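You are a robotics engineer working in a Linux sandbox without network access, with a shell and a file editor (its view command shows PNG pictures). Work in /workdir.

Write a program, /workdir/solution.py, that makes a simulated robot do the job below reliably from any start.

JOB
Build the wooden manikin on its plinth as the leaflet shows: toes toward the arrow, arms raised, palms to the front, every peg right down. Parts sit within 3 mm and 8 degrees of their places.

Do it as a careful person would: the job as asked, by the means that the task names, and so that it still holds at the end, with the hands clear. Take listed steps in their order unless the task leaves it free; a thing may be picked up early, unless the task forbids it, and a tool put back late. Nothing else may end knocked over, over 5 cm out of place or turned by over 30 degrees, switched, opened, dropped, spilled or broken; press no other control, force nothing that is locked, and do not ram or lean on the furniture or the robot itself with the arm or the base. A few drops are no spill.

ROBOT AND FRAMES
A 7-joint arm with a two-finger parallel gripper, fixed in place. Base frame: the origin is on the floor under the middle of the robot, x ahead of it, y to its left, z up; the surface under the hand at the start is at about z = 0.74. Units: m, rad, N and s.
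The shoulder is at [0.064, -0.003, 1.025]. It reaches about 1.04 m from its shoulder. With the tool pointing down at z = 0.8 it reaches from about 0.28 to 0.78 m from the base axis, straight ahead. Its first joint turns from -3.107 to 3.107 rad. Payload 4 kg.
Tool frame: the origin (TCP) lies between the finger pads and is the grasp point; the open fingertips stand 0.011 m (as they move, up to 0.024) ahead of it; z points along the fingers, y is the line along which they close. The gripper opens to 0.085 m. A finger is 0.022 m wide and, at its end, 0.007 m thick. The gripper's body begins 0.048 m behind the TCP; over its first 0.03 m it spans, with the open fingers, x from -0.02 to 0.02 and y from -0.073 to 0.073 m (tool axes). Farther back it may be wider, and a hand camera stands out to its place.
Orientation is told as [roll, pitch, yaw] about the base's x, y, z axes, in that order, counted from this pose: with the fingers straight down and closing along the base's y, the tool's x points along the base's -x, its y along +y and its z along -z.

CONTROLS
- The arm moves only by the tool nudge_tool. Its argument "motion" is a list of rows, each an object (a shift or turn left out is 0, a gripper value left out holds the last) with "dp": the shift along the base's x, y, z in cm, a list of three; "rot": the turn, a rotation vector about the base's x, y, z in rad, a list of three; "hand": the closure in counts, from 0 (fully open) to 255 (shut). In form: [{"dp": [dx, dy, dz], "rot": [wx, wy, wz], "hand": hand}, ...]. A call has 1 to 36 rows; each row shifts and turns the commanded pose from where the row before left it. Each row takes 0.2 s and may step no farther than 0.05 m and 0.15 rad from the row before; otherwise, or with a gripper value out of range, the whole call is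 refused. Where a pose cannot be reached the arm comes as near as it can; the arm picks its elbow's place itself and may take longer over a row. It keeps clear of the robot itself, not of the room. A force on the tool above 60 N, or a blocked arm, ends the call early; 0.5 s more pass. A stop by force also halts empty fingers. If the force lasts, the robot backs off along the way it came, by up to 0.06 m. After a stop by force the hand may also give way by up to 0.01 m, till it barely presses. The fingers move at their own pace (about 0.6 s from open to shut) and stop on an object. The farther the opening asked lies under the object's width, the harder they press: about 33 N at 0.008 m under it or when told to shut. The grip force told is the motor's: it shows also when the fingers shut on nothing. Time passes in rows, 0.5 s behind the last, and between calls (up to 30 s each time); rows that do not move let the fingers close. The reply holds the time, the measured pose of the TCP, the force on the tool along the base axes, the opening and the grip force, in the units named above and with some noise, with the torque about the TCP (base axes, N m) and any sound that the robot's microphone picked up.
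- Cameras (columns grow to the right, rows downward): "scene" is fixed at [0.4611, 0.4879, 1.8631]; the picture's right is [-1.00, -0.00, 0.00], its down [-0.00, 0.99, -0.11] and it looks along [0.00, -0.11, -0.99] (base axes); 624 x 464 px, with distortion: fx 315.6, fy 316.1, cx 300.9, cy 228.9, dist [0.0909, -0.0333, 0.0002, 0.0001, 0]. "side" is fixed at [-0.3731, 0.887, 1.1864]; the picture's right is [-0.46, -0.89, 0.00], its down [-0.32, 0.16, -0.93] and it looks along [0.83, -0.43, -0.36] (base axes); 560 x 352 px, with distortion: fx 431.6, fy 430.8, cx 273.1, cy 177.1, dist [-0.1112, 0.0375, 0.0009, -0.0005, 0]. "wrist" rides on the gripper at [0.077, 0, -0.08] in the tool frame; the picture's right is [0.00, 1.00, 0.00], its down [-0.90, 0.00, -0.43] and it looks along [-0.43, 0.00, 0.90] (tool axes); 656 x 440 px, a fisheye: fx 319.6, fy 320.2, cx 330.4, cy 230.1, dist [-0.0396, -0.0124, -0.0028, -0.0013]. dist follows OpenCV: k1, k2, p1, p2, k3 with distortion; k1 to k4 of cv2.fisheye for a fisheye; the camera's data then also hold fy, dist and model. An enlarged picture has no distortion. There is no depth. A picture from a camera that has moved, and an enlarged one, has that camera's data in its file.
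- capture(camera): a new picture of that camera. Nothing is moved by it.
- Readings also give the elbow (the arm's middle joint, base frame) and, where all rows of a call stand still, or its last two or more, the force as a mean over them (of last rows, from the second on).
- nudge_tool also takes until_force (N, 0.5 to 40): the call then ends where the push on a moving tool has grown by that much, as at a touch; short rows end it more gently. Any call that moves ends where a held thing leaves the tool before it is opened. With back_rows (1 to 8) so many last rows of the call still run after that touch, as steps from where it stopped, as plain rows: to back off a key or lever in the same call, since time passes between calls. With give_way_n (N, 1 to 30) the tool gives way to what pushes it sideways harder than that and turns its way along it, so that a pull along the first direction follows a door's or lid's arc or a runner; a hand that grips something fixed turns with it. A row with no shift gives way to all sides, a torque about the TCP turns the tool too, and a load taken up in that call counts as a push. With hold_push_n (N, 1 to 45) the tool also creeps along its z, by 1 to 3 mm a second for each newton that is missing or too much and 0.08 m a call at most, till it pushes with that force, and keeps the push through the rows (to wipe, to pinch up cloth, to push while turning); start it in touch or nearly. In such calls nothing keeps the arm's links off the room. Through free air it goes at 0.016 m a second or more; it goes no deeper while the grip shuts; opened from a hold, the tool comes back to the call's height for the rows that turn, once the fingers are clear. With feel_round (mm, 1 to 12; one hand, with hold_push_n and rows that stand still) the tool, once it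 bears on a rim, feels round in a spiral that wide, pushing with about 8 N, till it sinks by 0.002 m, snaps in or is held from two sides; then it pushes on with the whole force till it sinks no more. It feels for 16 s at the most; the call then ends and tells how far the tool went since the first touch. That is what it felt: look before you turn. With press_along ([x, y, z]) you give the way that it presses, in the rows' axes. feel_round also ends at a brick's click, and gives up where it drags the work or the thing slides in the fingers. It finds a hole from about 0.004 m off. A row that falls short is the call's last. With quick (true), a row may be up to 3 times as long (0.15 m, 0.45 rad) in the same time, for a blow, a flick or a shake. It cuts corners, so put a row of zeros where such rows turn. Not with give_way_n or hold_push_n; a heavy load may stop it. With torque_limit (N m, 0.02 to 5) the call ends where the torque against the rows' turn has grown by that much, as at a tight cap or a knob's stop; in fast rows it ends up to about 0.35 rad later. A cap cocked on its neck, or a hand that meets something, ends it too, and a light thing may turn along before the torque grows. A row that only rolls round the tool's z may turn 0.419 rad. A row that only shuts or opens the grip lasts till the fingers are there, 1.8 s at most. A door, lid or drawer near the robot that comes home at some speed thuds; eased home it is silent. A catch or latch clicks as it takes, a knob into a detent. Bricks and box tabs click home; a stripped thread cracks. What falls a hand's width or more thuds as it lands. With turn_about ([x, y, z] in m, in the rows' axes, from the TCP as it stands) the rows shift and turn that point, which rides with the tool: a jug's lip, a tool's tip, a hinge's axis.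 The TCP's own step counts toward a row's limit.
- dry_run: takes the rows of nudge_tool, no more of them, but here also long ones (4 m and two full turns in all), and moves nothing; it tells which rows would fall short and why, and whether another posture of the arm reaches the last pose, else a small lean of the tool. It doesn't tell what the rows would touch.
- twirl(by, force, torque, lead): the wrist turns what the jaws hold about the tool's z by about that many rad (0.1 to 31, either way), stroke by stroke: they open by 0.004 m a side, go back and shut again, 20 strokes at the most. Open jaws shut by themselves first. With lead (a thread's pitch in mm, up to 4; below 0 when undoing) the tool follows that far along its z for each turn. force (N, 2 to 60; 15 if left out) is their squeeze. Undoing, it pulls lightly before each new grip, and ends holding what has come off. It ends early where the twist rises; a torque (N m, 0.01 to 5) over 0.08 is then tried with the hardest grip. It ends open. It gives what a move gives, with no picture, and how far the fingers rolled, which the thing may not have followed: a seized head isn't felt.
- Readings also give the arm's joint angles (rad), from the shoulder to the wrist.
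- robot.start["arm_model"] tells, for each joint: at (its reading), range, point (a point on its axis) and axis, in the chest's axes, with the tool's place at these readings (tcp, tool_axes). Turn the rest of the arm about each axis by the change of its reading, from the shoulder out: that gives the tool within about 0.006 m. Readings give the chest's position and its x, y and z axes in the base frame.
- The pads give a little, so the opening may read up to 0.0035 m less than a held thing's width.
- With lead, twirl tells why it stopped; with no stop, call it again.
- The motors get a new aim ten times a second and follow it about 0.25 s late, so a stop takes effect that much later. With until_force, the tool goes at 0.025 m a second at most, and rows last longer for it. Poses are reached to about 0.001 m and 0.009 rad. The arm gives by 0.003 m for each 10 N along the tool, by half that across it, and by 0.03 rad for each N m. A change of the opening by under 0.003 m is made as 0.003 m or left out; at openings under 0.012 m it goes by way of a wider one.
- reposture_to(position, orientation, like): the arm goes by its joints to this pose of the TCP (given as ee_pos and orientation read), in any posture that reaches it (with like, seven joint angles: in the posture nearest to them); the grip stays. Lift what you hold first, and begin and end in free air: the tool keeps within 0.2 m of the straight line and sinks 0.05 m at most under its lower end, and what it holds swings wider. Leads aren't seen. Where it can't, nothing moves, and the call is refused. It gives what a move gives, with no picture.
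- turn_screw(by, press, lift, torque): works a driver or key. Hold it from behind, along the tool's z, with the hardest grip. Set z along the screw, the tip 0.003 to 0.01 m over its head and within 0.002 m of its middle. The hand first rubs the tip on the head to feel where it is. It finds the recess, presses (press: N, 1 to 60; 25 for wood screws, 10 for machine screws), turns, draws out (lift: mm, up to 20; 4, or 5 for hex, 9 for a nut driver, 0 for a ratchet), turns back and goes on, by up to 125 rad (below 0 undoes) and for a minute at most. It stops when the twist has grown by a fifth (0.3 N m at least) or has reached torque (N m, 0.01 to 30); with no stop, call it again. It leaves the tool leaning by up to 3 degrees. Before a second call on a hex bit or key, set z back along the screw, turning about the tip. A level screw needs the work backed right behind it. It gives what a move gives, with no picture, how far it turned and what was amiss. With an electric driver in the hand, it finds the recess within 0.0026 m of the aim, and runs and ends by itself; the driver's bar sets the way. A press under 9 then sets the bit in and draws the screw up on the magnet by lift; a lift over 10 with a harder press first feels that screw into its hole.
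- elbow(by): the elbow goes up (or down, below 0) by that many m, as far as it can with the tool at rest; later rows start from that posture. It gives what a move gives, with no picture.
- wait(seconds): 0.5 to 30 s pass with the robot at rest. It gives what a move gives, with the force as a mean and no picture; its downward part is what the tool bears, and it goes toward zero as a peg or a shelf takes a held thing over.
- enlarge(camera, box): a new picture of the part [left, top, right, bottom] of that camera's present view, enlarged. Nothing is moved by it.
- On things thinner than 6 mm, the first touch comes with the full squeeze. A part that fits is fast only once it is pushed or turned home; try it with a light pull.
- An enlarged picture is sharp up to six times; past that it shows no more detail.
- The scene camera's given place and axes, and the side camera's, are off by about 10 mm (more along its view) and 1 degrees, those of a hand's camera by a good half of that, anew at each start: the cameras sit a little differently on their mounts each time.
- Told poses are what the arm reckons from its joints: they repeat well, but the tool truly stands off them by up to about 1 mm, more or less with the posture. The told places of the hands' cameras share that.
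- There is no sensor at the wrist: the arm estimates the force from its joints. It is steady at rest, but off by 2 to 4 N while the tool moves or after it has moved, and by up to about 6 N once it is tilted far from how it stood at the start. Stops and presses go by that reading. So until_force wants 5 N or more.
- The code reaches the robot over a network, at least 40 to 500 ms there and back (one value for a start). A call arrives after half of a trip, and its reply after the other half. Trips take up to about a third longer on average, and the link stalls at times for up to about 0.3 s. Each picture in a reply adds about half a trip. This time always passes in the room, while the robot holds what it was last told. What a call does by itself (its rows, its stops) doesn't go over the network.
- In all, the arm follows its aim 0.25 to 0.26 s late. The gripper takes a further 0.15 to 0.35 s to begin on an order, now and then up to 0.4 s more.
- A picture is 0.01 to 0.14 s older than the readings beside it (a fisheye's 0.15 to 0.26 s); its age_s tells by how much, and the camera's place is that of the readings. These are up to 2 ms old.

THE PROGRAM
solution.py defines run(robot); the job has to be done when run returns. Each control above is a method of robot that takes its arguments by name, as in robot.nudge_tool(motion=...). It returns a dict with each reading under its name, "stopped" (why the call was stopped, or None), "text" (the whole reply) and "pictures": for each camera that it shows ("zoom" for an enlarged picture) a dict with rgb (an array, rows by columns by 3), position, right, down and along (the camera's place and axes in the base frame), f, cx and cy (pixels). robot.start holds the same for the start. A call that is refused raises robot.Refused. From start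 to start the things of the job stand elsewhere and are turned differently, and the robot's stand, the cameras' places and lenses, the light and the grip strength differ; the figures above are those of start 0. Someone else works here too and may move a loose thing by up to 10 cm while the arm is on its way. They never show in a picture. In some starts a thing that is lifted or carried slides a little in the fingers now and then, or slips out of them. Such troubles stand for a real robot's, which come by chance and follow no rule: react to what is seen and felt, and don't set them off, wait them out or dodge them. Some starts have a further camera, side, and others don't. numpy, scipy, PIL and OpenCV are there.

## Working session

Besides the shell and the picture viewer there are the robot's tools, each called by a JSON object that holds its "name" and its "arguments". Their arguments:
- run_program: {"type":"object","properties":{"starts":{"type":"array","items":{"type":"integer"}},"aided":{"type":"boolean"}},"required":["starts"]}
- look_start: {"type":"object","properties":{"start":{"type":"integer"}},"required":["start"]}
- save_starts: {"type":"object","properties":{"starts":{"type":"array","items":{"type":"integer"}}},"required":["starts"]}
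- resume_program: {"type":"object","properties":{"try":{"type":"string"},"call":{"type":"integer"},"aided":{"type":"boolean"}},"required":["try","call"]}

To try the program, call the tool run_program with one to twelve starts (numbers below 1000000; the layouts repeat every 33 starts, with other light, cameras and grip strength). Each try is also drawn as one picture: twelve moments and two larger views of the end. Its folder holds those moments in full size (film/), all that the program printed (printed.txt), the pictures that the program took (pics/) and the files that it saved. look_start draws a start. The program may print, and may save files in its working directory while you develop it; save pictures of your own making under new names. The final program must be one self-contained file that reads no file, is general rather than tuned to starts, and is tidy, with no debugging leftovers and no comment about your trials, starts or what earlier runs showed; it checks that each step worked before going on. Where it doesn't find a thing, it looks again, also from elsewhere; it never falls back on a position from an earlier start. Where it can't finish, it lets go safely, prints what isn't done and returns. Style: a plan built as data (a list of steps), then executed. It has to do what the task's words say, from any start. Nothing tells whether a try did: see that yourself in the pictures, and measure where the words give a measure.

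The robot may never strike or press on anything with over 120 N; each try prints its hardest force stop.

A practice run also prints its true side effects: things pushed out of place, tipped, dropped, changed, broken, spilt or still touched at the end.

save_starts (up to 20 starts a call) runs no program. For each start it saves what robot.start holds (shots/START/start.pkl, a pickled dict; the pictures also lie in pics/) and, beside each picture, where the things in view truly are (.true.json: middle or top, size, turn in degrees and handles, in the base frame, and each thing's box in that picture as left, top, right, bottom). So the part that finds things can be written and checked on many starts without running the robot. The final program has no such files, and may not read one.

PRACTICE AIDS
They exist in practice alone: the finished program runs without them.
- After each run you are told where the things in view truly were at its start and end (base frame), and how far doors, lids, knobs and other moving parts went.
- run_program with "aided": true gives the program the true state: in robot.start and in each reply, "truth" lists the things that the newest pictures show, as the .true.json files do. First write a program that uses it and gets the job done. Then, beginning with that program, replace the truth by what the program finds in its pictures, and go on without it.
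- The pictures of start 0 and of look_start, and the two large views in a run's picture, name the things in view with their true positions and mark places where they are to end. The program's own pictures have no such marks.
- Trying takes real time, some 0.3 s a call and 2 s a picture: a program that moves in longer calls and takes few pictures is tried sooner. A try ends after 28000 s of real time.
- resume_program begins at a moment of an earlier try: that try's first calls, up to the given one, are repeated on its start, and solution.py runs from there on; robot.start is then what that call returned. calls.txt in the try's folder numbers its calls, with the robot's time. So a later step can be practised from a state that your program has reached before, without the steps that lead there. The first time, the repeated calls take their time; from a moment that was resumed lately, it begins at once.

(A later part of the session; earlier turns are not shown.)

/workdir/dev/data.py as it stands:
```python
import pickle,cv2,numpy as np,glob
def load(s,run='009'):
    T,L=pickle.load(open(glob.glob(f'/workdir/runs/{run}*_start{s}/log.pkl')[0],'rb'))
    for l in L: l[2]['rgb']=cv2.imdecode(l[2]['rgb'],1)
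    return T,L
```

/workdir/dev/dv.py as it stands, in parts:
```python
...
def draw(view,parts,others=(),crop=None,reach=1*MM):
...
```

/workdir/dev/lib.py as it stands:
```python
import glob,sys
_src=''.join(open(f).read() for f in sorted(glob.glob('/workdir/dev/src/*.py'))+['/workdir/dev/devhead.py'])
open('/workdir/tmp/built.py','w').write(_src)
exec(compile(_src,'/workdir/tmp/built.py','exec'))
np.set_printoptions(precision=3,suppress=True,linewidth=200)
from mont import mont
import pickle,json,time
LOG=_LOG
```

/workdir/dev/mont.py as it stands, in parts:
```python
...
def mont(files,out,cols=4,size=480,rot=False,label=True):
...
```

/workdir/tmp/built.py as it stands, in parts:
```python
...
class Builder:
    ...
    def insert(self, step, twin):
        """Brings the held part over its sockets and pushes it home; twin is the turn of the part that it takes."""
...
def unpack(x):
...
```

View /workdir/runs/016_start4/film.png

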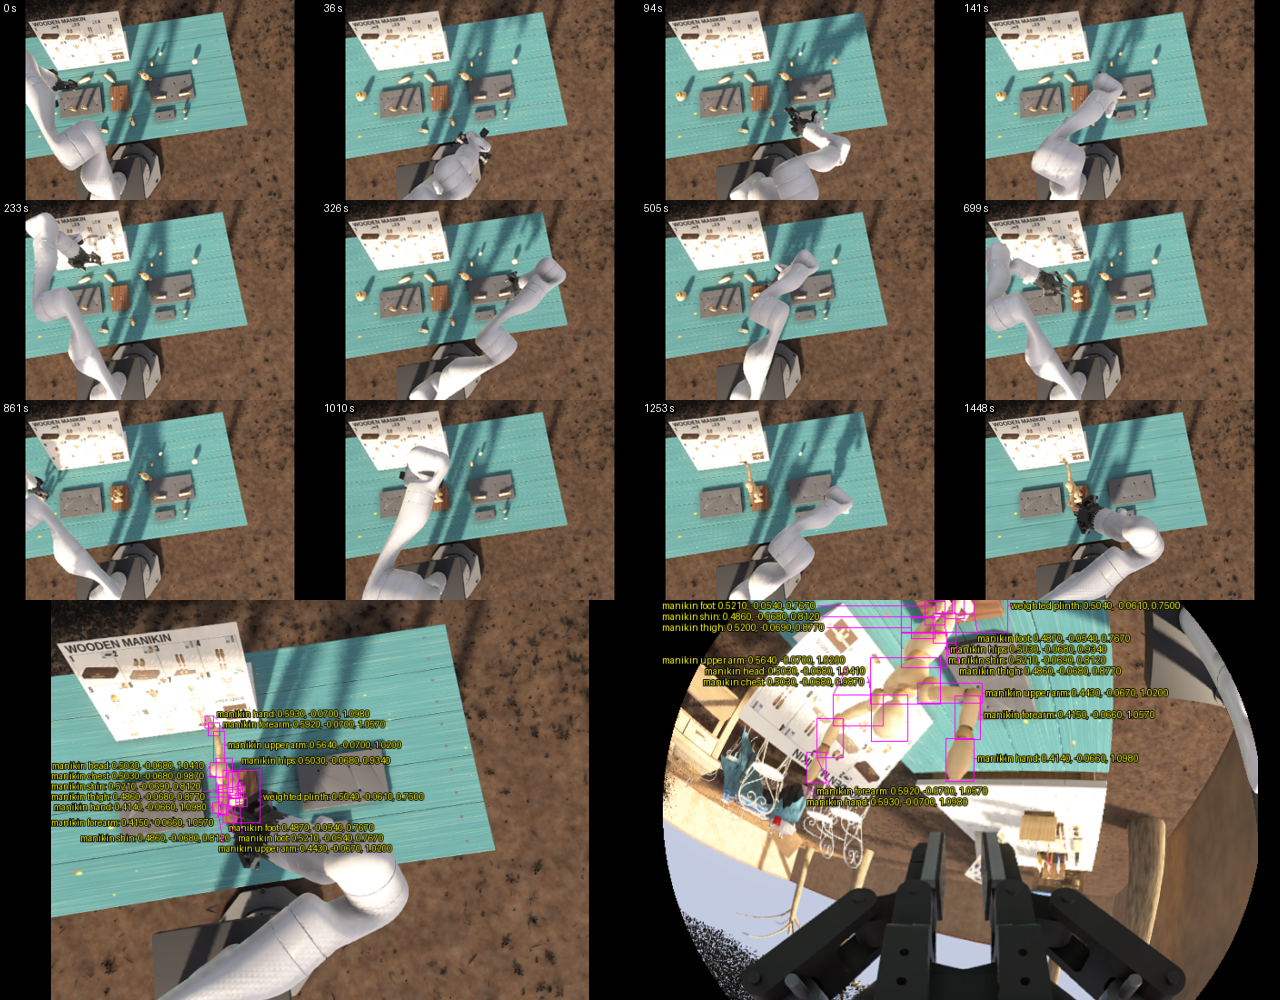

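```bash
cd /workdir; for s in 4 9; do sed -n '/explored/,$p' runs/016_start$s/log.txt | grep -v "stopped:" | cut -c1-120 | sed 's/  */ /g' | tr '\n' ';' | sed 's/; *[0-9]* ==/\n==/g; s/; *[0-9]* /; /g'; echo; done
```

```text
 438 explored; missing [] surveys 1 [ 3.36 1.75 4.75 -0.16 -0.69 -13.7 1.04 -0.36 -1.1 -0.3 0.63]
== right foot cost 1.03 final w 15.8 tilts 1 15 tcp [-0. 3.22 33.23]; at pick [ 0.31 0.11 -0.3 ] [0.02 0.45 0.02] 0.93; closed 15.5 for 15.8 [-0.7 -1. 1. ] 30.8; in hand [-3.14 -0.38 0.18] [ 1.26 -5.73 0.36] ray 1.69 sup 0.62; socket plinth [-0.02 -0.13 -0.32] [ 0.17 -0.02 0.01] 0.94; settled [-0.19 0.23 13. ] [-0.3 -0.05 0.06]; down to 7.8 [-0.3 -0.2 2.5] False; down to 6.9 [0.1 1.1 1. ] True; SITS [ 0.09 -0.05 8.5 ] [-2.71 1.14 0.79] 0.26
== left foot cost 1.46 final w 15.8 tilts 14 30 tcp [-0. 8.72 36.31]; at pick [ 0.07 0.15 -0.27] [0.73 0.21 0.29] 0.93; closed 15.2 for 15.8 [-0.8 -0.1 2.3] 30.6; in hand [ 0.13 -0.75 -0.22] [1.06 0.18 0.28] ray -0.25 sup 0.80; socket plinth [-0.01 -0.03 0.09] [-0.37 -0.17 -0.1 ] 0.96; settled [-1.25 -0.17 12.91] [0.21 0.28 0.12]; down to 7.0 [2.6 0.9 0.9] False; down to 3.9 [2.8 0. 1.4] False; down to -0.1 [2.7 0.2 6. ] False; SITS [-0.23 0.27 0. ] [ 0.58 0.25 -0.05] 0.75
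== right shin cost 0.00 final w 18.0 tilts 0 0 tcp [-0. -0. 50.19]; at pick [-0.21 0.37 -0.09] [-0.01 -0.03 0.17] 0.89; closed 17.8 for 18.0 [-0.4 -1.2 1.2] 30.7; in hand [0.28 0.36 0.07] [-0.18 0.15 -1.58] ray -0.09 sup 0.74; square 1.5 lead 12.4; socket right foot [ 0.18 -0.22 -0.07] [-0.33 0.38 -1.23] 0.36; settled [-0.05 0.23 13.43] [ 0.13 0.05 -0.31]; down to 7.7 [-0.6 0.3 -0.4] False; down to 2.7 [-0.7 -0.3 0.7] False; down to 1.6 [-0.8 -0.4 1. ] True; SITS [-0.1 -1.06 -2.1 ] [-1.16 -0.71 0.57] 0.37
== left shin cost 0.07 final w 18.0 tilts 0 0 tcp [-0. 0. 50.19]; at pick [ 0.1 0.26 -0.16] [ 0.14 0.11 -0.15] 0.87; closed 17.8 for 18.0 [ 0. -0.4 0.5] 30.9; in hand [-1.26 -0.06 0.85] [0.18 0.74 1.27] ray 1.40 sup 0.69; square -0.9 lead 13.6; socket left foot [ 0.1 -0.32 0.11] [-0.59 -0.56 -0.05] 0.92; settled [ 0.03 -0.11 13.93] [-0.18 -0.21 -0.05]; down to 7.4 [0.3 0. 0.6] False; down to 3.4 [0. 0.1 0.5] False; down to 0.0 [-1. -0.1 5. ] False; SITS [ 0.33 -0.08 -0.06] [-0.37 0.21 0.65] 0.87
== right thigh cost 1.26 final w 24.3 tilts 27 60 tcp [18.07 -0.05 42.03]; at pick [ 0.16 -0.03 0.19] [-0.23 0.31 0.03] 0.96; closed 24.4 for 24.3 [-1. -1.6 1.2] 30.9; in hand [ 0.42 0.16 -0.33] [-0.11 0.32 0.87] ray -0.51 sup 0.79; square 0.7 lead 11.3; socket right shin [-0.1 0.75 -0.06] [0.2 0.19 0.07] 0.57; settled [-0.23 -0.24 13.62] [0.46 0.03 0.14]; down to 7.0 [ 0.1 -0.8 0.7] False; down to 2.6 [-0.1 -0.2 0.7] False; down to -1.2 [0.4 0.2 0.7] False; SITS [ 0.6 -0.49 -5.63] [ 2.22 -0.13 0.73] 0.80
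== left thigh cost 3.08 final w 20.8 tilts 16 75 tcp [18.93 5.07 64.95]; at pick [-0.04 -0.11 0.46] [-0.3 -0.08 -0.13] 0.95; closed 20.7 for 20.8 [1.2 0.5 1.1] 31.1; in hand [-0.47 -0.58 0.55] [0.95 0.33 0.68] ray 0.72 sup 0.83; square 4.8 lead 10.5; socket left shin [0.01 0.37 0. ] [-0.06 0.01 0.03] 0.91; settled [ 0.03 0. 14.05] [-0.09 -0.37 0.12]; down to 7.4 [-0.1 0.4 0. ] False; down to 3.4 [-0.2 0.4 -0.3] False; down to 0.3 [-0.4 0.8 4.3] False; SITS [-0.33 -0.41 0.05] [-0.04 0.06 2.26] 0.80
== hips cost 0.09 final w 36.0 tilts 15 15 tcp [-2.88 0. 18.75]; at pick [ 0.38 -0.04 -0.02] [ 0.1 0.09 -0.3 ] 0.95; closed 36.3 for 36.0 [-0.4 -1.5 1.6] 31.0; in hand [-0.72 -0.13 -0.37] [ 0.4 -0.04 0.23] ray 0.15 sup 0.81; socket left thigh [-0.19 -0.25 0.03] [ 0.05 -0.12 -0.2 ] 0.79; socket right thigh [-0.16 0. -0.05] [-1.71 0.14 -0.04] 0.78; settled [-0.01 0.22 12.52] [-0.04 0.33 -0.22]; down to 7.0 [-0.2 -0.7 -0.1] False; down to 2.4 [ 0.2 -0.6 0.4] False; down to 0.2 [ 0. -0.1 3. ] False; SITS [ 0.29 0.23 -0.33] [-0.07 -0.06 0.5 ] 0.81
== chest cost 0.00 final w 36.0 tilts 0 0 tcp [ 0. 0. 46.12]; at pick [0.17 0.02 0.29] [ 0.14 -0.23 -0. ] 0.94; closed 35.9 for 36.0 [ 0.3 -1.8 3.1] 31.0; in hand [-0.29 0.03 0.04] [-0.77 -0.45 0.14] ray 0.20 sup 0.77; socket hips [-0.51 -0.27 0.01] [ 0.01 -0.24 0.2 ] 0.77; settled [-0.08 0.39 13.62] [-0.05 -0.49 -0.22]; down to 7.5 [ 0.8 0.3 -0.2] False; down to 2.5 [1.1 0. 0.2] False; down to 0.3 [1.4 0.2 4.3] False; SITS [ 0.32 0.69 -0.26] [ 0.02 0.02 -0.07] 0.85
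== head cost 0.15 final w 33.0 tilts 15 15 tcp [-2.86 0.77 43.55]; at pick [ 0.03 0.45 -0.4 ] [ 0.93 0.02 -0.41] 0.96; closed 32.9 for 33.0 [-0.3 -1.1 1.7] 30.4; in hand [ 0.66 -0.27 -1.33] [-0.49 0.59 -0.49] ray -1.47 sup 0.72; square 0.0 lead 2.0; socket chest [-0.14 -0.7 0.35] [ 0.35 0.79 -0.07] 0.78; settled [ 0.06 -0.2 13.74] [-0.56 0.22 0.08]; down to 6.6 [ 0. -0.1 1.3] False; down to 3.0 [0.1 0.1 1.5] False; down to -0.7 [ 0.3 -0.2 5. ] False; reposture refused [-1.023136906966031, -0.298216086848629, 0.0, 2.3569257311528244, -1.1275138056593461, 1.07; SITS [-0.24 0.2 -0.17] [-0. 0.32 -0.92] 0.87
== right upper arm cost 0.61 final w 16.2 tilts 13 15 tcp [14.49 0. 29.85]; at pick [ 0.15 -0.7 0.61] [-0.49 0.47 0.07] 0.91; closed 16.3 for 16.2 [-0.8 -1.1 0.2] 31.0; in hand [ 0.29 0.05 -0.53] [-1.15 1.21 -0.38] ray -0.60 sup 0.57; socket chest [0.01 0.19 0.03] [-0.31 -0.12 0.04] 0.76; settled [-0. -0.07 13.67] [0.11 0.46 0.07]; down to 8.2 [-0.3 -0.4 -0.3] False; down to 3.2 [ 0.1 -0.8 0.2] False; down to -0.8 [ 0.3 -1.2 4.1] False; SITS [0.02 0.68 0.04] [0.31 1.51 0.14] 0.90
== left upper arm cost 0.42 final w 16.2 tilts 3 0 tcp [19. 0. 30.44]; at pick [-0.29 -0.31 0.14] [ 0.87 1.27 -0.24] 0.88; closed 16.3 for 16.2 [-0.9 -0.6 0.6] 30.3; in hand [-0.73 -0.08 0.37] [-0.6 -0.62 0.17] ray 0.72 sup 0.69; socket chest [ 0.21 -0.05 0.2 ] [0.43 0.52 0.02] 0.88; settled [ 1.14 -0.84 14.41] [0.7 0.43 0.25]; down to 6.2 [-0.1 -0.3 0.5] False; down to 3.1 [-0.6 -0.1 0.7] False; down to -1.0 [-0.9 -0.3 3.6] False; SITS [-0.47 0.01 -1.05] [-0.18 -1.45 0.22] 0.94
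== right forearm cost 0.06 final w 15.0 tilts 15 15 tcp [-1.61 -2.79 36.64]; at pick [-0.13 -0.35 0.15] [ 0.37 -0.21 0.19] 0.96; closed 15.2 for 15.0 [-0.4 -2.5 0.6] 30.3; in hand [-0.32 -0.48 -0.07] [-0.14 -0.27 -0.06] ray 0.12 sup 0.79; square 0.0 lead 10.1; socket right upper arm [-0.35 -0.74 0.17] [-0.03 0.5 -0.02] 0.89; settled [ 0.25 0.12 13.54] [ 0.32 -0.55 -0.33]; down to 7.6 [ 0.5 -0.3 1.5] False; down to 2.8 [0.8 0. 1.7] False; down to -1.0 [0.6 0.1 2.6] False; SITS [-0.05 0.33 0.13] [ 0.18 1.35 -0.43] 0.84
== left forearm cost 0.00 final w 15.0 tilts 0 0 tcp [-0. 0. 37.07]; at pick [ 0.15 0.08 -0.04] [-0.2 0.05 -0.31] 0.93; closed 14.8 for 15.0 [ 0.6 -1.6 0.1] 30.7; in hand [ 0.42 -0.46 0.11] [ 0.02 0.2 -0.92] ray -0.14 sup 0.75; square 0.1 lead 15.4; socket left upper arm [-0.11 -0.13 0.46] [-0.01 0.5 -0.02] 0.89; settled [-0.16 -0.27 13.42] [-0.04 -0.14 0.12]; down to 7.3 [ 0.6 0.1 -0.1] False; down to 3.4 [ 0.2 0.4 -0.1] False; down to -1.2 [-0.4 0.3 0.5] False; SITS [-0.27 -0.23 -1.3 ] [-0. -1.24 0.42] 0.79
== right hand cost 0.06 final w 11.4 tilts 15 15 tcp [ 3.24 0. 31.07]; at pick [-0. 0.14 -0.04] [-0.33 -0.17 -0.35] 0.96; closed 11.5 for 11.4 [-0.1 -1. 1.7] 30.7; in hand [-0.16 -0.4 -0.04] [ 1.33 -0.06 -0.64] ray 0.05 sup 0.70; socket right forearm [-0.13 0.44 -0.16] [-0.14 0.01 0.05] 0.76; settled [ 0.15 -0.25 14.15] [ 0.32 0.22 -0.16]; down to 6.6 [ 0.4 -0.1 0.3] False; down to 3.5 [0.3 0.8 0.6] False; down to -1.9 [ 0.6 -0.1 1.2] False; SITS [ 0.44 -0.5 -0.26] [0.19 1.62 0.89] 0.85
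== left hand cost 0.01 final w 11.4 tilts 0 0 tcp [ 0. 0. 31.5]; at pick [ 0.12 -0.21 0.1 ] [ 0.22 -0.16 -0.08] 0.91; closed 11.5 for 11.4 [-1.4 -0.5 0.7] 30.8; in hand [-0.38 0.16 -0.33] [-0.81 -0.04 -0.02] ray -0.06 sup 0.76; socket left forearm [ 0.14 -0.01 0.36] [-0.5 -0.6 0.11] 0.79; settled [-0.08 0.04 13.16] [-0.13 0.04 -0.05]; down to 7.9 [ 0.6 -0.6 0.1] False; down to 3.1 [ 1. -1. 0.2] False; down to -2.3 [ 0.7 -0.9 1.1] False; SITS [-0.49 0.35 -0.33] [ 0.25 -1.38 1.64] 0.88; DONE cpu 85.005538457;
 396 explored; missing [] surveys 1 [ 1.09 -5.17 16.6 -3.82 -2.24 -3.93 -0.01 -0.54 0.24 1.02 -0.02]
== right foot cost 0.64 final w 15.8 tilts 17 0 tcp [-0. 0. 33.65]; at pick [ 0.17 -0.21 -0. ] [-0.1 0.02 -0.15] 0.96; closed 16.1 for 15.8 [-0.7 -0.6 -0.9] 38.7; in hand [-1.23 -0.19 -0.01] [ 0.34 -0.54 0.72] ray 0.77 sup 0.67; socket plinth [-0.22 -0.02 0.24] [-0.13 -0.17 0.02] 0.72; settled [-0.01 0.02 13.03] [ 0.13 -0.14 0.31]; down to 7.5 [1.7 0. 0. ] False; down to 3.3 [1. 0.7 1.1] False; down to 0.8 [1.8 0.8 5. ] False; SITS [-0.82 0.45 0.6 ] [1.46 2.84 0.05] 0.62
== left foot cost 2.14 final w 15.8 tilts 21 30 tcp [-3.25 3.25 42.16]; at pick [-0.06 0.01 0.01] [-0.14 0.38 0. ] 0.90; closed 16.1 for 15.8 [-0.7 -0.4 -2. ] 39.2; in hand [0.1 1.21 0.08] [-2.38 -0.12 -0.12] ray 0.11 sup 0.78; socket plinth [ 0.72 0.1 -0.18] [ 0.14 0.18 -0.02] 0.96; settled [-0.29 0.03 13.26] [0.18 0.15 0.06]; down to 6.6 [-0.3 0. 0.3] False; down to 2.4 [-0.6 0.3 1.1] False; down to 0.2 [-1.2 -0.1 4.7] False; SITS [-0.07 0.4 0.36] [0.18 0. 0.05] 0.79
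== right shin cost 0.00 final w 18.0 tilts 0 0 tcp [ 0. 0. 50.19]; at pick [0.22 0.01 0.07] [-0.06 -0.05 0.2 ] 0.79; closed 17.7 for 18.0 [1.5 0.2 0.6] 38.5; in hand [-0.34 -0.59 -0.49] [ 0.01 -0.06 -0.93] ray -0.21 sup 0.72; square 0.1 lead 15.8; socket right foot [ 0.96 -0.28 -0.21] [-0.63 -2.19 0.83] 0.91; settled [-0.2 0.15 13.81] [-0.4 0.27 -0.04]; down to 6.6 [-0.2 -0.5 -0.2] False; down to 3.1 [ 0. -0.1 -0.1] False; down to -0.1 [ 0.1 -0.5 3.4] False; SITS [-0.32 0.31 -0.27] [ 0.1 -0.12 -0.72] 0.84
== left shin cost 0.06 final w 18.0 tilts 0 0 tcp [-0. 0. 50.19]; at pick [ 0.08 -0.14 -0.11] [-0.21 0.04 -0.33] 0.85; closed 17.7 for 18.0 [-0.1 0.2 1.3] 37.9; in hand [-0.38 -0.5 -0.47] [-0.62 -1.36 -0.82] ray -0.17 sup 0.58; square -0.2 lead 14.4; socket left foot [ 0.22 -0.59 0.04] [0.46 0.14 0.76] 0.91; settled [ 0.04 -0.11 13.83] [-0.05 -0.08 0.14]; down to 8.4 [ 0. 0.6 -0.5] False; down to 2.3 [-0.1 0.9 -0.9] False; down to -0.1 [-1.1 0.8 2.5] False; SITS [-0.51 0.76 -0.45] [ 0.03 0.3 -0.43] 0.85
== right thigh cost 1.21 final w 24.3 tilts 27 60 tcp [18.07 -0.05 42.03]; at pick [0.08 0.1 0.03] [ 0.11 -0.28 0.02] 0.97; closed 23.9 for 24.3 [-1. -0.8 -2.5] 38.4; in hand [ 0.27 -0.58 0.08] [-0.2 0.15 0.41] ray -0.10 sup 0.77; square -0.3 lead 12.3; socket right shin [ 0.33 -0.32 -0.03] [0.34 0.26 0.06] 0.76; settled [ 0.14 0.1 14.01] [-0.27 0.5 0.19]; down to 7.1 [0.8 0. 0.5] False; down to 2.9 [ 0.5 -0.1 1.1] False; down to -0.3 [0.3 0.5 3.9] False; SITS [0.02 0.59 0.03] [0.52 0.39 1.79] 0.77
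== left thigh cost 4.34 w 24.3 tilts 3 6 tcp [20.11 -0.05 32.6 ]; at pick [0.15 0.2 0.32] [0.03 0.15 0.04] 0.96; closed 23.7 for 24.3 [-1. -0.1 -1. ] 38.6; in hand [-0.44 -0.88 -0.38] [0.4 0.23 0.39] ray -0.04 sup 0.87; square -0.8 lead 5.0; spot [224.95 420.77] thigh [224.75 420.81 752.27] 0.89; lead 5.7 tilt 87
== left thigh cost 1.46 final w 24.3 tilts 27 60 tcp [18.07 -0.05 42.03]; at pick [0.13 0.07 0.19] [-0.05 0.09 0.07] 0.97; closed 23.9 for 24.3 [ 0.1 -1.8 -1. ] 38.8; in hand [ 0.49 -0.25 0.32] [-0.84 -0.55 -0.46] ray -0.03 sup 0.64; square 0.6 lead 12.3; socket left shin [-0.13 -0.63 0.03] [-0.07 0.05 0.08] 0.78; settled [ 0.02 0.51 13.19] [ 0.11 0.06 -0.13]; down to 7.6 [ 0.4 -0.1 1.5] False; down to 2.9 [ 0.2 -0.2 1.5] False; down to 0.2 [ 0.3 -0.9 5.7] False; SITS [0.23 0.43 0.32] [0.17 0.13 1.35] 0.77
== hips cost 0.09 final w 36.0 tilts 0 0 tcp [ 0. 0. 19.12]; at pick [-0.17 0.01 0.15] [ 0.34 -0.03 -0.13] 0.95; closed 36.3 for 36.0 [0. 1.4 0.8] 37.9; in hand [ 0.41 0.57 -0.77] [ 0.2 -0.55 0.24] ray -0.84 sup 0.70; socket left thigh [ 0.03 -0.17 0.01] [-0.43 -0.24 -0.06] 0.61; socket right thigh [-0.12 0.32 0.05] [-0.48 -0.19 -0.11] 0.65; settled [-0.14 -0.12 13.78] [0.15 0.35 0.21]; down to 7.6 [0. 0.5 0.4] False; down to 2.8 [-0.1 0.7 0.8] False; down to -0.0 [-0.2 0.6 3.7] False; SITS [-0.13 0.11 -0.6 ] [-0.07 0.1 0.79] 0.80
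== chest cost 0.35 final w 36.0 tilts 15 15 tcp [-2.88 0. 45.75]; at pick [-0.11 0.28 0.58] [ 0.45 -0.69 0.01] 0.92; closed 36.1 for 36.0 [ 0.5 0.2 -1.1] 38.1; in hand [ 0.1 -0.5 0.96] [-0.92 -1.83 -0.33] ray 0.71 sup 0.78; socket hips [ 0.02 -0.52 0.16] [-0.12 -0.04 -0.09] 0.69; settled [ 0.13 -0.1 13.37] [-0.2 0.12 0.46]; down to 6.8 [ 0.4 0.3 -0.4] False; down to 2.9 [-0.1 0.4 -1. ] False; down to -0.0 [-0.3 0.2 2.5] False; SITS [0.04 0.11 0.14] [-0.02 0.28 0.52] 0.89
== head cost 0.06 final w 33.2 tilts 15 15 tcp [-2.09 2.09 43.53]; at pick [-0.43 0.34 -0.42] [0.56 0.92 0.11] 0.96; closed 32.9 for 33.2 [ 0.4 -1. 1.5] 38.4; in hand [ 0.81 -0.41 -0.4 ] [0.3 2.29 0.08] ray -0.80 sup 0.61; square 0.0 lead 2.0; socket chest [-0.12 -0.11 0.16] [-0.17 -0.07 -0.14] 0.79; settled [ 0.31 -0.15 13.38] [-0.19 -0.01 -0.06]; down to 5.9 [ 0.1 1.3 -0.2] False; down to 3.7 [-0.2 1.2 0.1] False; down to -0.2 [-0.7 1.3 3. ] False; SITS [-0.22 0.16 -0.51] [1.06 0.94 0.27] 0.85
== right upper arm cost 0.47 final w 16.2 tilts 2 0 tcp [19. 0. 30.44]; at pick [-0.04 0.49 0.09] [ 0.33 -1.17 -0.23] 0.94; closed 16.3 for 16.2 [ 1.2 -1.2 0.8] 38.8; in hand [-0.17 0.38 0.18] [-0.34 -0.79 0.19] ray 0.25 sup 0.71; socket chest [-0.22 -0.04 0.14] [ 0.3 0.13 -0.41] 0.74; settled [ 0.2 0.18 13.59] [-0.27 0.54 0.49]; down to 6.3 [-0.9 0.6 1.3] False; down to 3.3 [-1.1 1.1 1.5] False; down to -0.2 [-1.3 1.7 3.5] False; SITS [-0.43 0.03 -0.39] [-0.57 -1.79 0.25] 0.81
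== left upper arm cost 0.47 final w 16.2 tilts 2 0 tcp [19. 0. 30.44]; at pick [-0.13 -0.11 0.02] [0.49 0.21 0.14] 0.97; closed 16.3 for 16.2 [-0.2 -1.2 -1. ] 38.9; in hand [-0.05 -0.72 -0.61] [-0.77 -1.35 1.06] ray -0.45 sup 0.79; socket chest [ 0.41 0.27 -0.06] [ 0.19 -0.18 0.74] 0.82; settled [ 0.13 -0.18 13.5 ] [ 0.05 0.18 -0.17]; down to 6.1 [ 0.5 -0.6 0. ] False; down to 3.7 [ 0.3 -0.8 -0.2] False; down to -0.8 [ 0.3 -0.8 2.5] False; SITS [-0.41 0.04 -0.47] [0.97 1.05 0.63] 0.92
== right forearm cost 0.06 final w 15.0 tilts 15 15 tcp [-2.28 2.28 36.64]; at pick [-0.05 0.06 0.06] [-0.44 -0.09 0.2 ] 0.97; closed 14.7 for 15.0 [-0.2 -1. 1.5] 38.8; in hand [-0.13 -0.55 -0.05] [ 0.31 -0.18 -0.87] ray 0.03 sup 0.80; square 3.6 lead 8.8; socket right upper arm [ 0.2 -0.74 0.1 ] [0.14 0.16 0.41] 0.66; settled [-0.19 -0.21 13.71] [ 0.06 0.37 -0.2 ]; down to 6.9 [0.9 0. 0.9] False; down to 2.9 [1.2 0.4 2.2] False; down to -0.8 [1. 0.9 3.7] False; SITS [-0.46 0.65 -0.89] [-1.44 -0.7 -0.19] 0.86
== left forearm cost 0.06 final w 15.0 tilts 15 15 tcp [ 0.84 -3.12 36.64]; at pick [-0.05 -0.1 0.1 ] [0.07 0.22 0.25] 0.97; closed 14.7 for 15.0 [ 0.2 -0.8 0.2] 38.7; in hand [-0.72 -0.6 -0.54] [-0.48 -0.49 0.6 ] ray -0.01 sup 0.65; square -0.6 lead 8.0; socket left upper arm [ 0.12 -0.14 0.38] [-0.12 -0.27 0.16] 0.91; settled [ 0.1 0.3 12.98] [-0. -0.06 -0.27]; down to 7.9 [ 0.2 -0.3 1.3] False; down to 2.8 [ 0. -0.2 1.6] False; down to -0.7 [ 0.1 -0.7 2.5] False; SITS [-0.28 -0.4 -0.51] [0.52 1.19 0.16] 0.90
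== right hand cost 0.36 final w 21.0 tilts 15 15 tcp [ 0. -3.18 28.86]; at pick [ 0.47 -0.07 0.23] [-0.31 -0.13 -0.57] 0.91; closed 21.2 for 21.0 [ 0.3 -0.3 -1.8] 39.0; in hand [-0.25 -0.2 0.01] [-0.17 0.75 0.11] ray 0.16 sup 0.84; socket right forearm [ 0.34 0.38 -0.03] [ 0.58 -0.28 0.13] 0.84; settled [-0.04 0.19 13.35] [-0.29 0.17 0. ]; down to 6.7 [-0.1 0. 0.3] False; down to 2.6 [0.1 0.1 0.4] False; down to -1.5 [-0.5 0.9 0.9] False; SITS [0.2 0.48 0.04] [-1.31 -0.89 -0.73] 0.93
== left hand cost 0.80 final w 11.4 tilts 30 30 tcp [-8.75 0. 34.16]; at pick [ 0.04 -0.35 -0.04] [0.69 0.59 0.14] 0.96; closed 11.5 for 11.4 [-1. -0.2 -2.3] 38.4; in hand [-0.58 0.4 -0.19] [-0.29 -1.32 1.1 ] ray 0.18 sup 0.62; socket left forearm [-0.07 0.55 0.08] [ 0.06 -0.03 -0.09] 0.83; settled [ 0.01 0.23 13.63] [-0.08 -0.19 -0.29]; down to 6.7 [1.2 0.4 0.7] False; down to 2.8 [1.1 0.1 0.7] False; down to -1.5 [1.8 0.7 0.7] False; SITS [ 0.35 -1.11 -0.37] [ 1.13 1.4 -0.6 ] 0.89; DONE cpu 92.17705141;
```

```bash
cd /workdir; for s in 0 3; do sed -n '1,/explored/p' runs/016_start$s/log.txt | grep -v heap| cut -c1-110 | sed 's/  */ /g' | tr '\n' ';'; echo; echo; done
```

```text
 44 leaflet [0.88, 0.61] [0.51 0.82] 45.76390521368891; 96 plinth [457.78 452.56 760.38] support 0.82 [10.25 4.29 -6.61 2.63 -3.85 -8.63 -1.12 0.08 0.05 0.7 -; 96 arrow 0.037740357 1.0279946; 96 leaflet [0.9, 0.57] [0.5 0.84] 45.76390521368891; 119 spot [577.68 302.64] upper arm [572.94 304.77 767.61] 0.63; 119 lead inf tilt 3; 152 spot [597.05 209.68] forearm [595.99 208.58 769.68] 0.88; 152 lead 12.0 tilt 0; 169 spot [775.33 176.79] upper arm [779.8 181.79 748.81] 0.90; 169 lead inf tilt 27; 185 spot [756.03 181.82]; 205 spot [587.25 430.1 ] forearm [585.19 430.31 770.31] 0.81; 205 lead 9.7 tilt 0; 226 spot [622.82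 541.16] chest [618.83 538.88 776.2 ] 0.86; 226 lead inf tilt 0; 244 spot [386.92 535.78] foot [386.34 534.74 755.78] 0.90; 244 lead inf tilt 17; 263 spot [342.32 398.19] thigh [321.77 415.24 752.45] 0.89; 263 lead 8.1 tilt 87; 281 spot [275.1 643.87] shin [274.1 638.1 786.2] 0.83; 281 lead 7.0 tilt 0; 300 spot [216.78 631.46] thigh [204.13 643.05 752.84] 0.79; 300 lead 5.6 tilt 87; 319 spot [235.73 692.65] shin [234.82 683.44 786.27] 0.79; 319 lead 7.8 tilt 0; 336 spot [231.79 710.58]; 352 spot [242.31 843.3 ] hips [241.42 836.17 774.6 ] 0.92; 352 lead inf tilt 9; 370 spot [241.41 874.85]; 387 spot [266.77 667.11]; 402 spot [233.92 428.68] foot [228.09 432.28 755.36] 0.88; 402 lead inf tilt 16; 423 spot [248.2 797.15]; 440 spot [153.03 726.61]; 462 spot [646.38 562.71]; 482 spot [679.39 548.54]; 501 spot [587.9 319.21]; 517 spot [430.8 322.74] head [419.14 315.9 772.21] 0.88; 533 lead 11.6 tilt 0; 552 spot [233.79 597.83]; 570 spot [284.45 617.67]; 587 spot [609.79 506.37]; 606 spot [556.96 106.98] hand [555.6 104.69 764.98] 0.79; 606 lead inf tilt 0; 625 spot [553.85 296.83]; 647 spot [370.15 270.7 ] hand [367.92 266.99 764.75] 0.87; 647 lead inf tilt 1; 647 explored; missing [] surveys 1 [ 7.28 3.24 -11.71 2.75 -4.5 -8.04 -1.76 -0.26 1.12 0.46 -0;

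 39 reposture refused [-0.3707343999696306, -0.30633556939289613, 0.0, 2.068284855990722, -0.0357681357; 43 reposture refused [-1.0183301711226014, -0.25585843676375497, 0.0, 2.0346077664232336, -0.073886637; 44 leaflet [0.92, 0.64] [0.79 0.06] 5.157473509659718; 88 plinth [504.45 -91.34 759.65] support 0.94 [-5.85 0.43 10.74 -4.65 -0.25 6.12 1.7 -1.12 -1.03 0.56 ; 88 arrow 0.9289492 -0.03945887; 88 leaflet [0.93, 0.57] [0.78 0.06] 5.157473509659718; 115 spot [401.1 182.31] shin [399.8 180.39 784.64] 0.89; 115 lead 10.3 tilt 0; 132 spot [334.78 230.5 ] thigh [328.48 236.49 751.79] 0.90; 132 lead 7.0 tilt 87; 149 spot [316.35 284.16] foot [311.35 285.56 754.6 ] 0.90; 149 lead inf tilt 17; 167 spot [499.17 329.26] thigh [509.76 336.4 751.43] 0.90; 167 lead 7.8 tilt 87; 183 spot [404.09 121.55] shin [403.4 120.03 785.1 ] 0.84; 183 lead 8.8 tilt 0; 200 spot [356.7 -74.3] foot [354.56 -71.41 755.05] 0.90; 200 lead inf tilt 17; 218 spot [ 336.29 -198.81] head [ 335.57 -199.11 772.01] 0.80; 228 lead 12.9 tilt 0; 245 spot [ 470.97 -297.05] upper arm [ 469.02 -289.5 766.04] 0.84; 245 lead inf tilt 2; 263 spot [ 470.95 -421.77] upper arm [ 469.29 -430.85 766.85] 0.93; 263 lead inf tilt 2; 279 spot [ 465.62 -523.04] chest [ 463.84 -520.2 774.94] 0.88; 279 lead inf tilt 0; 296 spot [ 340.24 -382.39] forearm [ 339.33 -382.17 769.68] 0.87; 296 lead 12.7 tilt 0; 312 spot [ 463.45 -555.55]; 327 spot [ 465.78 -486.31]; 340 spot [ 720.73 -225.13] forearm [ 718.73 -225.48 769.2 ] 0.90; 340 lead 12.2 tilt 0; 360 spot [633.77 -36.8 ] hips [630.46 -37.27 770.03] 0.92; 360 lead inf tilt 0; 377 spot [480.18 7. ] hand [479.4 5.61 764.35] 0.93; 377 lead inf tilt 0; 398 spot [ 600.88 -516.81] hand [ 598.28 -517. 768.19] 0.29; 412 spot [ 494.71 -543.01]; 429 spot [406.25 202.29]; 440 spot [417.58 164.67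]; 459 spot [707.35 -83.31]; 475 spot [ 712.72 -126.14]; 488 spot [704.17 -37.27]; 506 spot [468.89 305.3 ]; 518 spot [354.77 398.53]; 535 spot [700.52 16.06]; 553 spot [695.51 77.61]; 572 spot [ 430.87 -543.91]; 595 spot [371.92 550.7 ]; 627 reposture refused [-0.6525163109194682, -0.28871080771422264, 0.0, 2.053266417860568, -0.0485636302; 643 leaflet [0.94, 0.56] [0.78 0.06] 5.157473509659718; 663 spot [467.67 306.09]; 684 spot [ 600.36 -518.19] hand [ 599.79 -515.39 764.32] 0.27; 701 spot [ 706.96 -103.05] hand [ 722.22 -103.03 765.95] 0.31; 716 spot [ 722.22 -103.03] hand [725.42 -97.94 780.02] 0.27; 734 spot [703.77 -56.69] hand [ 724.31 -105.06 764.07] 0.30; 752 spot [ 724.31 -105.06] hand [724.39 -89.42 773.78] 0.26; 771 spot [700.62 -12.42] hand [707.44 17.85 758.11] 0.28; 790 spot [697.29 31.08]; 807 spot [356.06 397.73]; 824 spot [ 714.28 -136.94] hand [ 723.48 -104.09 768.53] 0.29; 843 spot [694.49 76.93]; 876 short [ 52.14 162.5 -0.55] [ 0. -0. 0.53] [-0.454, -0.293, 0.199, 2.054, 0.04, 1.082, 0.065];joints allow a turn about the tool's z of: [0.0, 0.0];chest position: [-0.0, 0.0, 1.0247];chest axes: [[1.0, 0.0, 0.0], [0.0, 1.0, 0.0], [0.0, 0.0, 1.0]]; 876 reposture refused [-0.7390039966800892, -0.2794861308530393, 0.0, 2.047726489170132, -0.05061860189; 876 short [ 52.14 162.5 -0.55] [ 0. -0. 0.53] [-0.454, -0.293, 0.199, 2.054, 0.04, 1.082, 0.065];joints allow a turn about the tool's z of: [0.0, 0.0];chest position: [-0.0, 0.0, 1.0247];chest axes: [[1.0, 0.0, 0.0], [0.0, 1.0, 0.0], [0.0, 0.0, 1.0]]; 876 reposture refused [-0.7390039966800892, -0.2794861308530393, 0.0, 2.047726489170132, -0.05061860189; 877 short [ 52.14 162.5 -0.55] [ 0. -0. 0.53] [-0.454, -0.293, 0.199, 2.054, 0.04, 1.082, 0.065];joints allow a turn about the tool's z of: [0.0, 0.0];chest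 position: [-0.0, 0.0, 1.0247];chest axes: [[1.0, 0.0, 0.0], [0.0, 1.0, 0.0], [0.0, 0.0, 1.0]]; 877 reposture refused [-0.7390039966800892, -0.2794861308530393, 0.0, 2.047726489170132, -0.05061860189; 877 explore trouble the arm fell short; 877 explored; missing ['hand'] surveys 3 [-4.83 -1.9 12.6 -4.35 -0.06 6.4 0.94 0.17 -1.09 0.04 0.68];
```

```bash
cd /workdir; ls runs/016_start4/ | head -30 | tr '\n' ' '; cat > tmp/ins.py <<'E'
import sys; sys.path.insert(0,'/workdir/dev')
from dv import *
import glob
ims=[]
for f in sys.argv[1:]:
    name,parents,trail,sockets,in_hand=unpack(pickle.load(open(glob.glob(f)[0],'rb')))
    for (v,held),h in zip(sockets,in_hand): ims.append(draw(h,[held]))
    for held,v in trail[:4]: ims.append(draw(v,[held]+parents))
    while len(ims)%6: ims.append(np.zeros_like(ims[0]))
mont(ims,'/workdir/tmp/a.png',6,330)
E
python3 tmp/ins.py $(ls runs/016_start4/k*insert.pkl | head -3)
```

```text
calls.txt film film.png k001_wide.pkl k002_plinth.pkl k003_wood.pkl k004_miss.pkl k005_sight.pkl k006_room.pkl k007_insert.pkl k008_sits.pkl k009_insert.pkl k010_sits.pkl k011_insert.pkl k012_sits.pkl k013_insert.pkl k014_sits.pkl k015_insert.pkl k016_sits.pkl k017_insert.pkl k018_sits.pkl k019_insert.pkl k020_sits.pkl k021_insert.pkl k022_sits.pkl k023_insert.pkl k024_sits.pkl k025_insert.pkl k026_sits.pkl k027_insert.pkl 
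```

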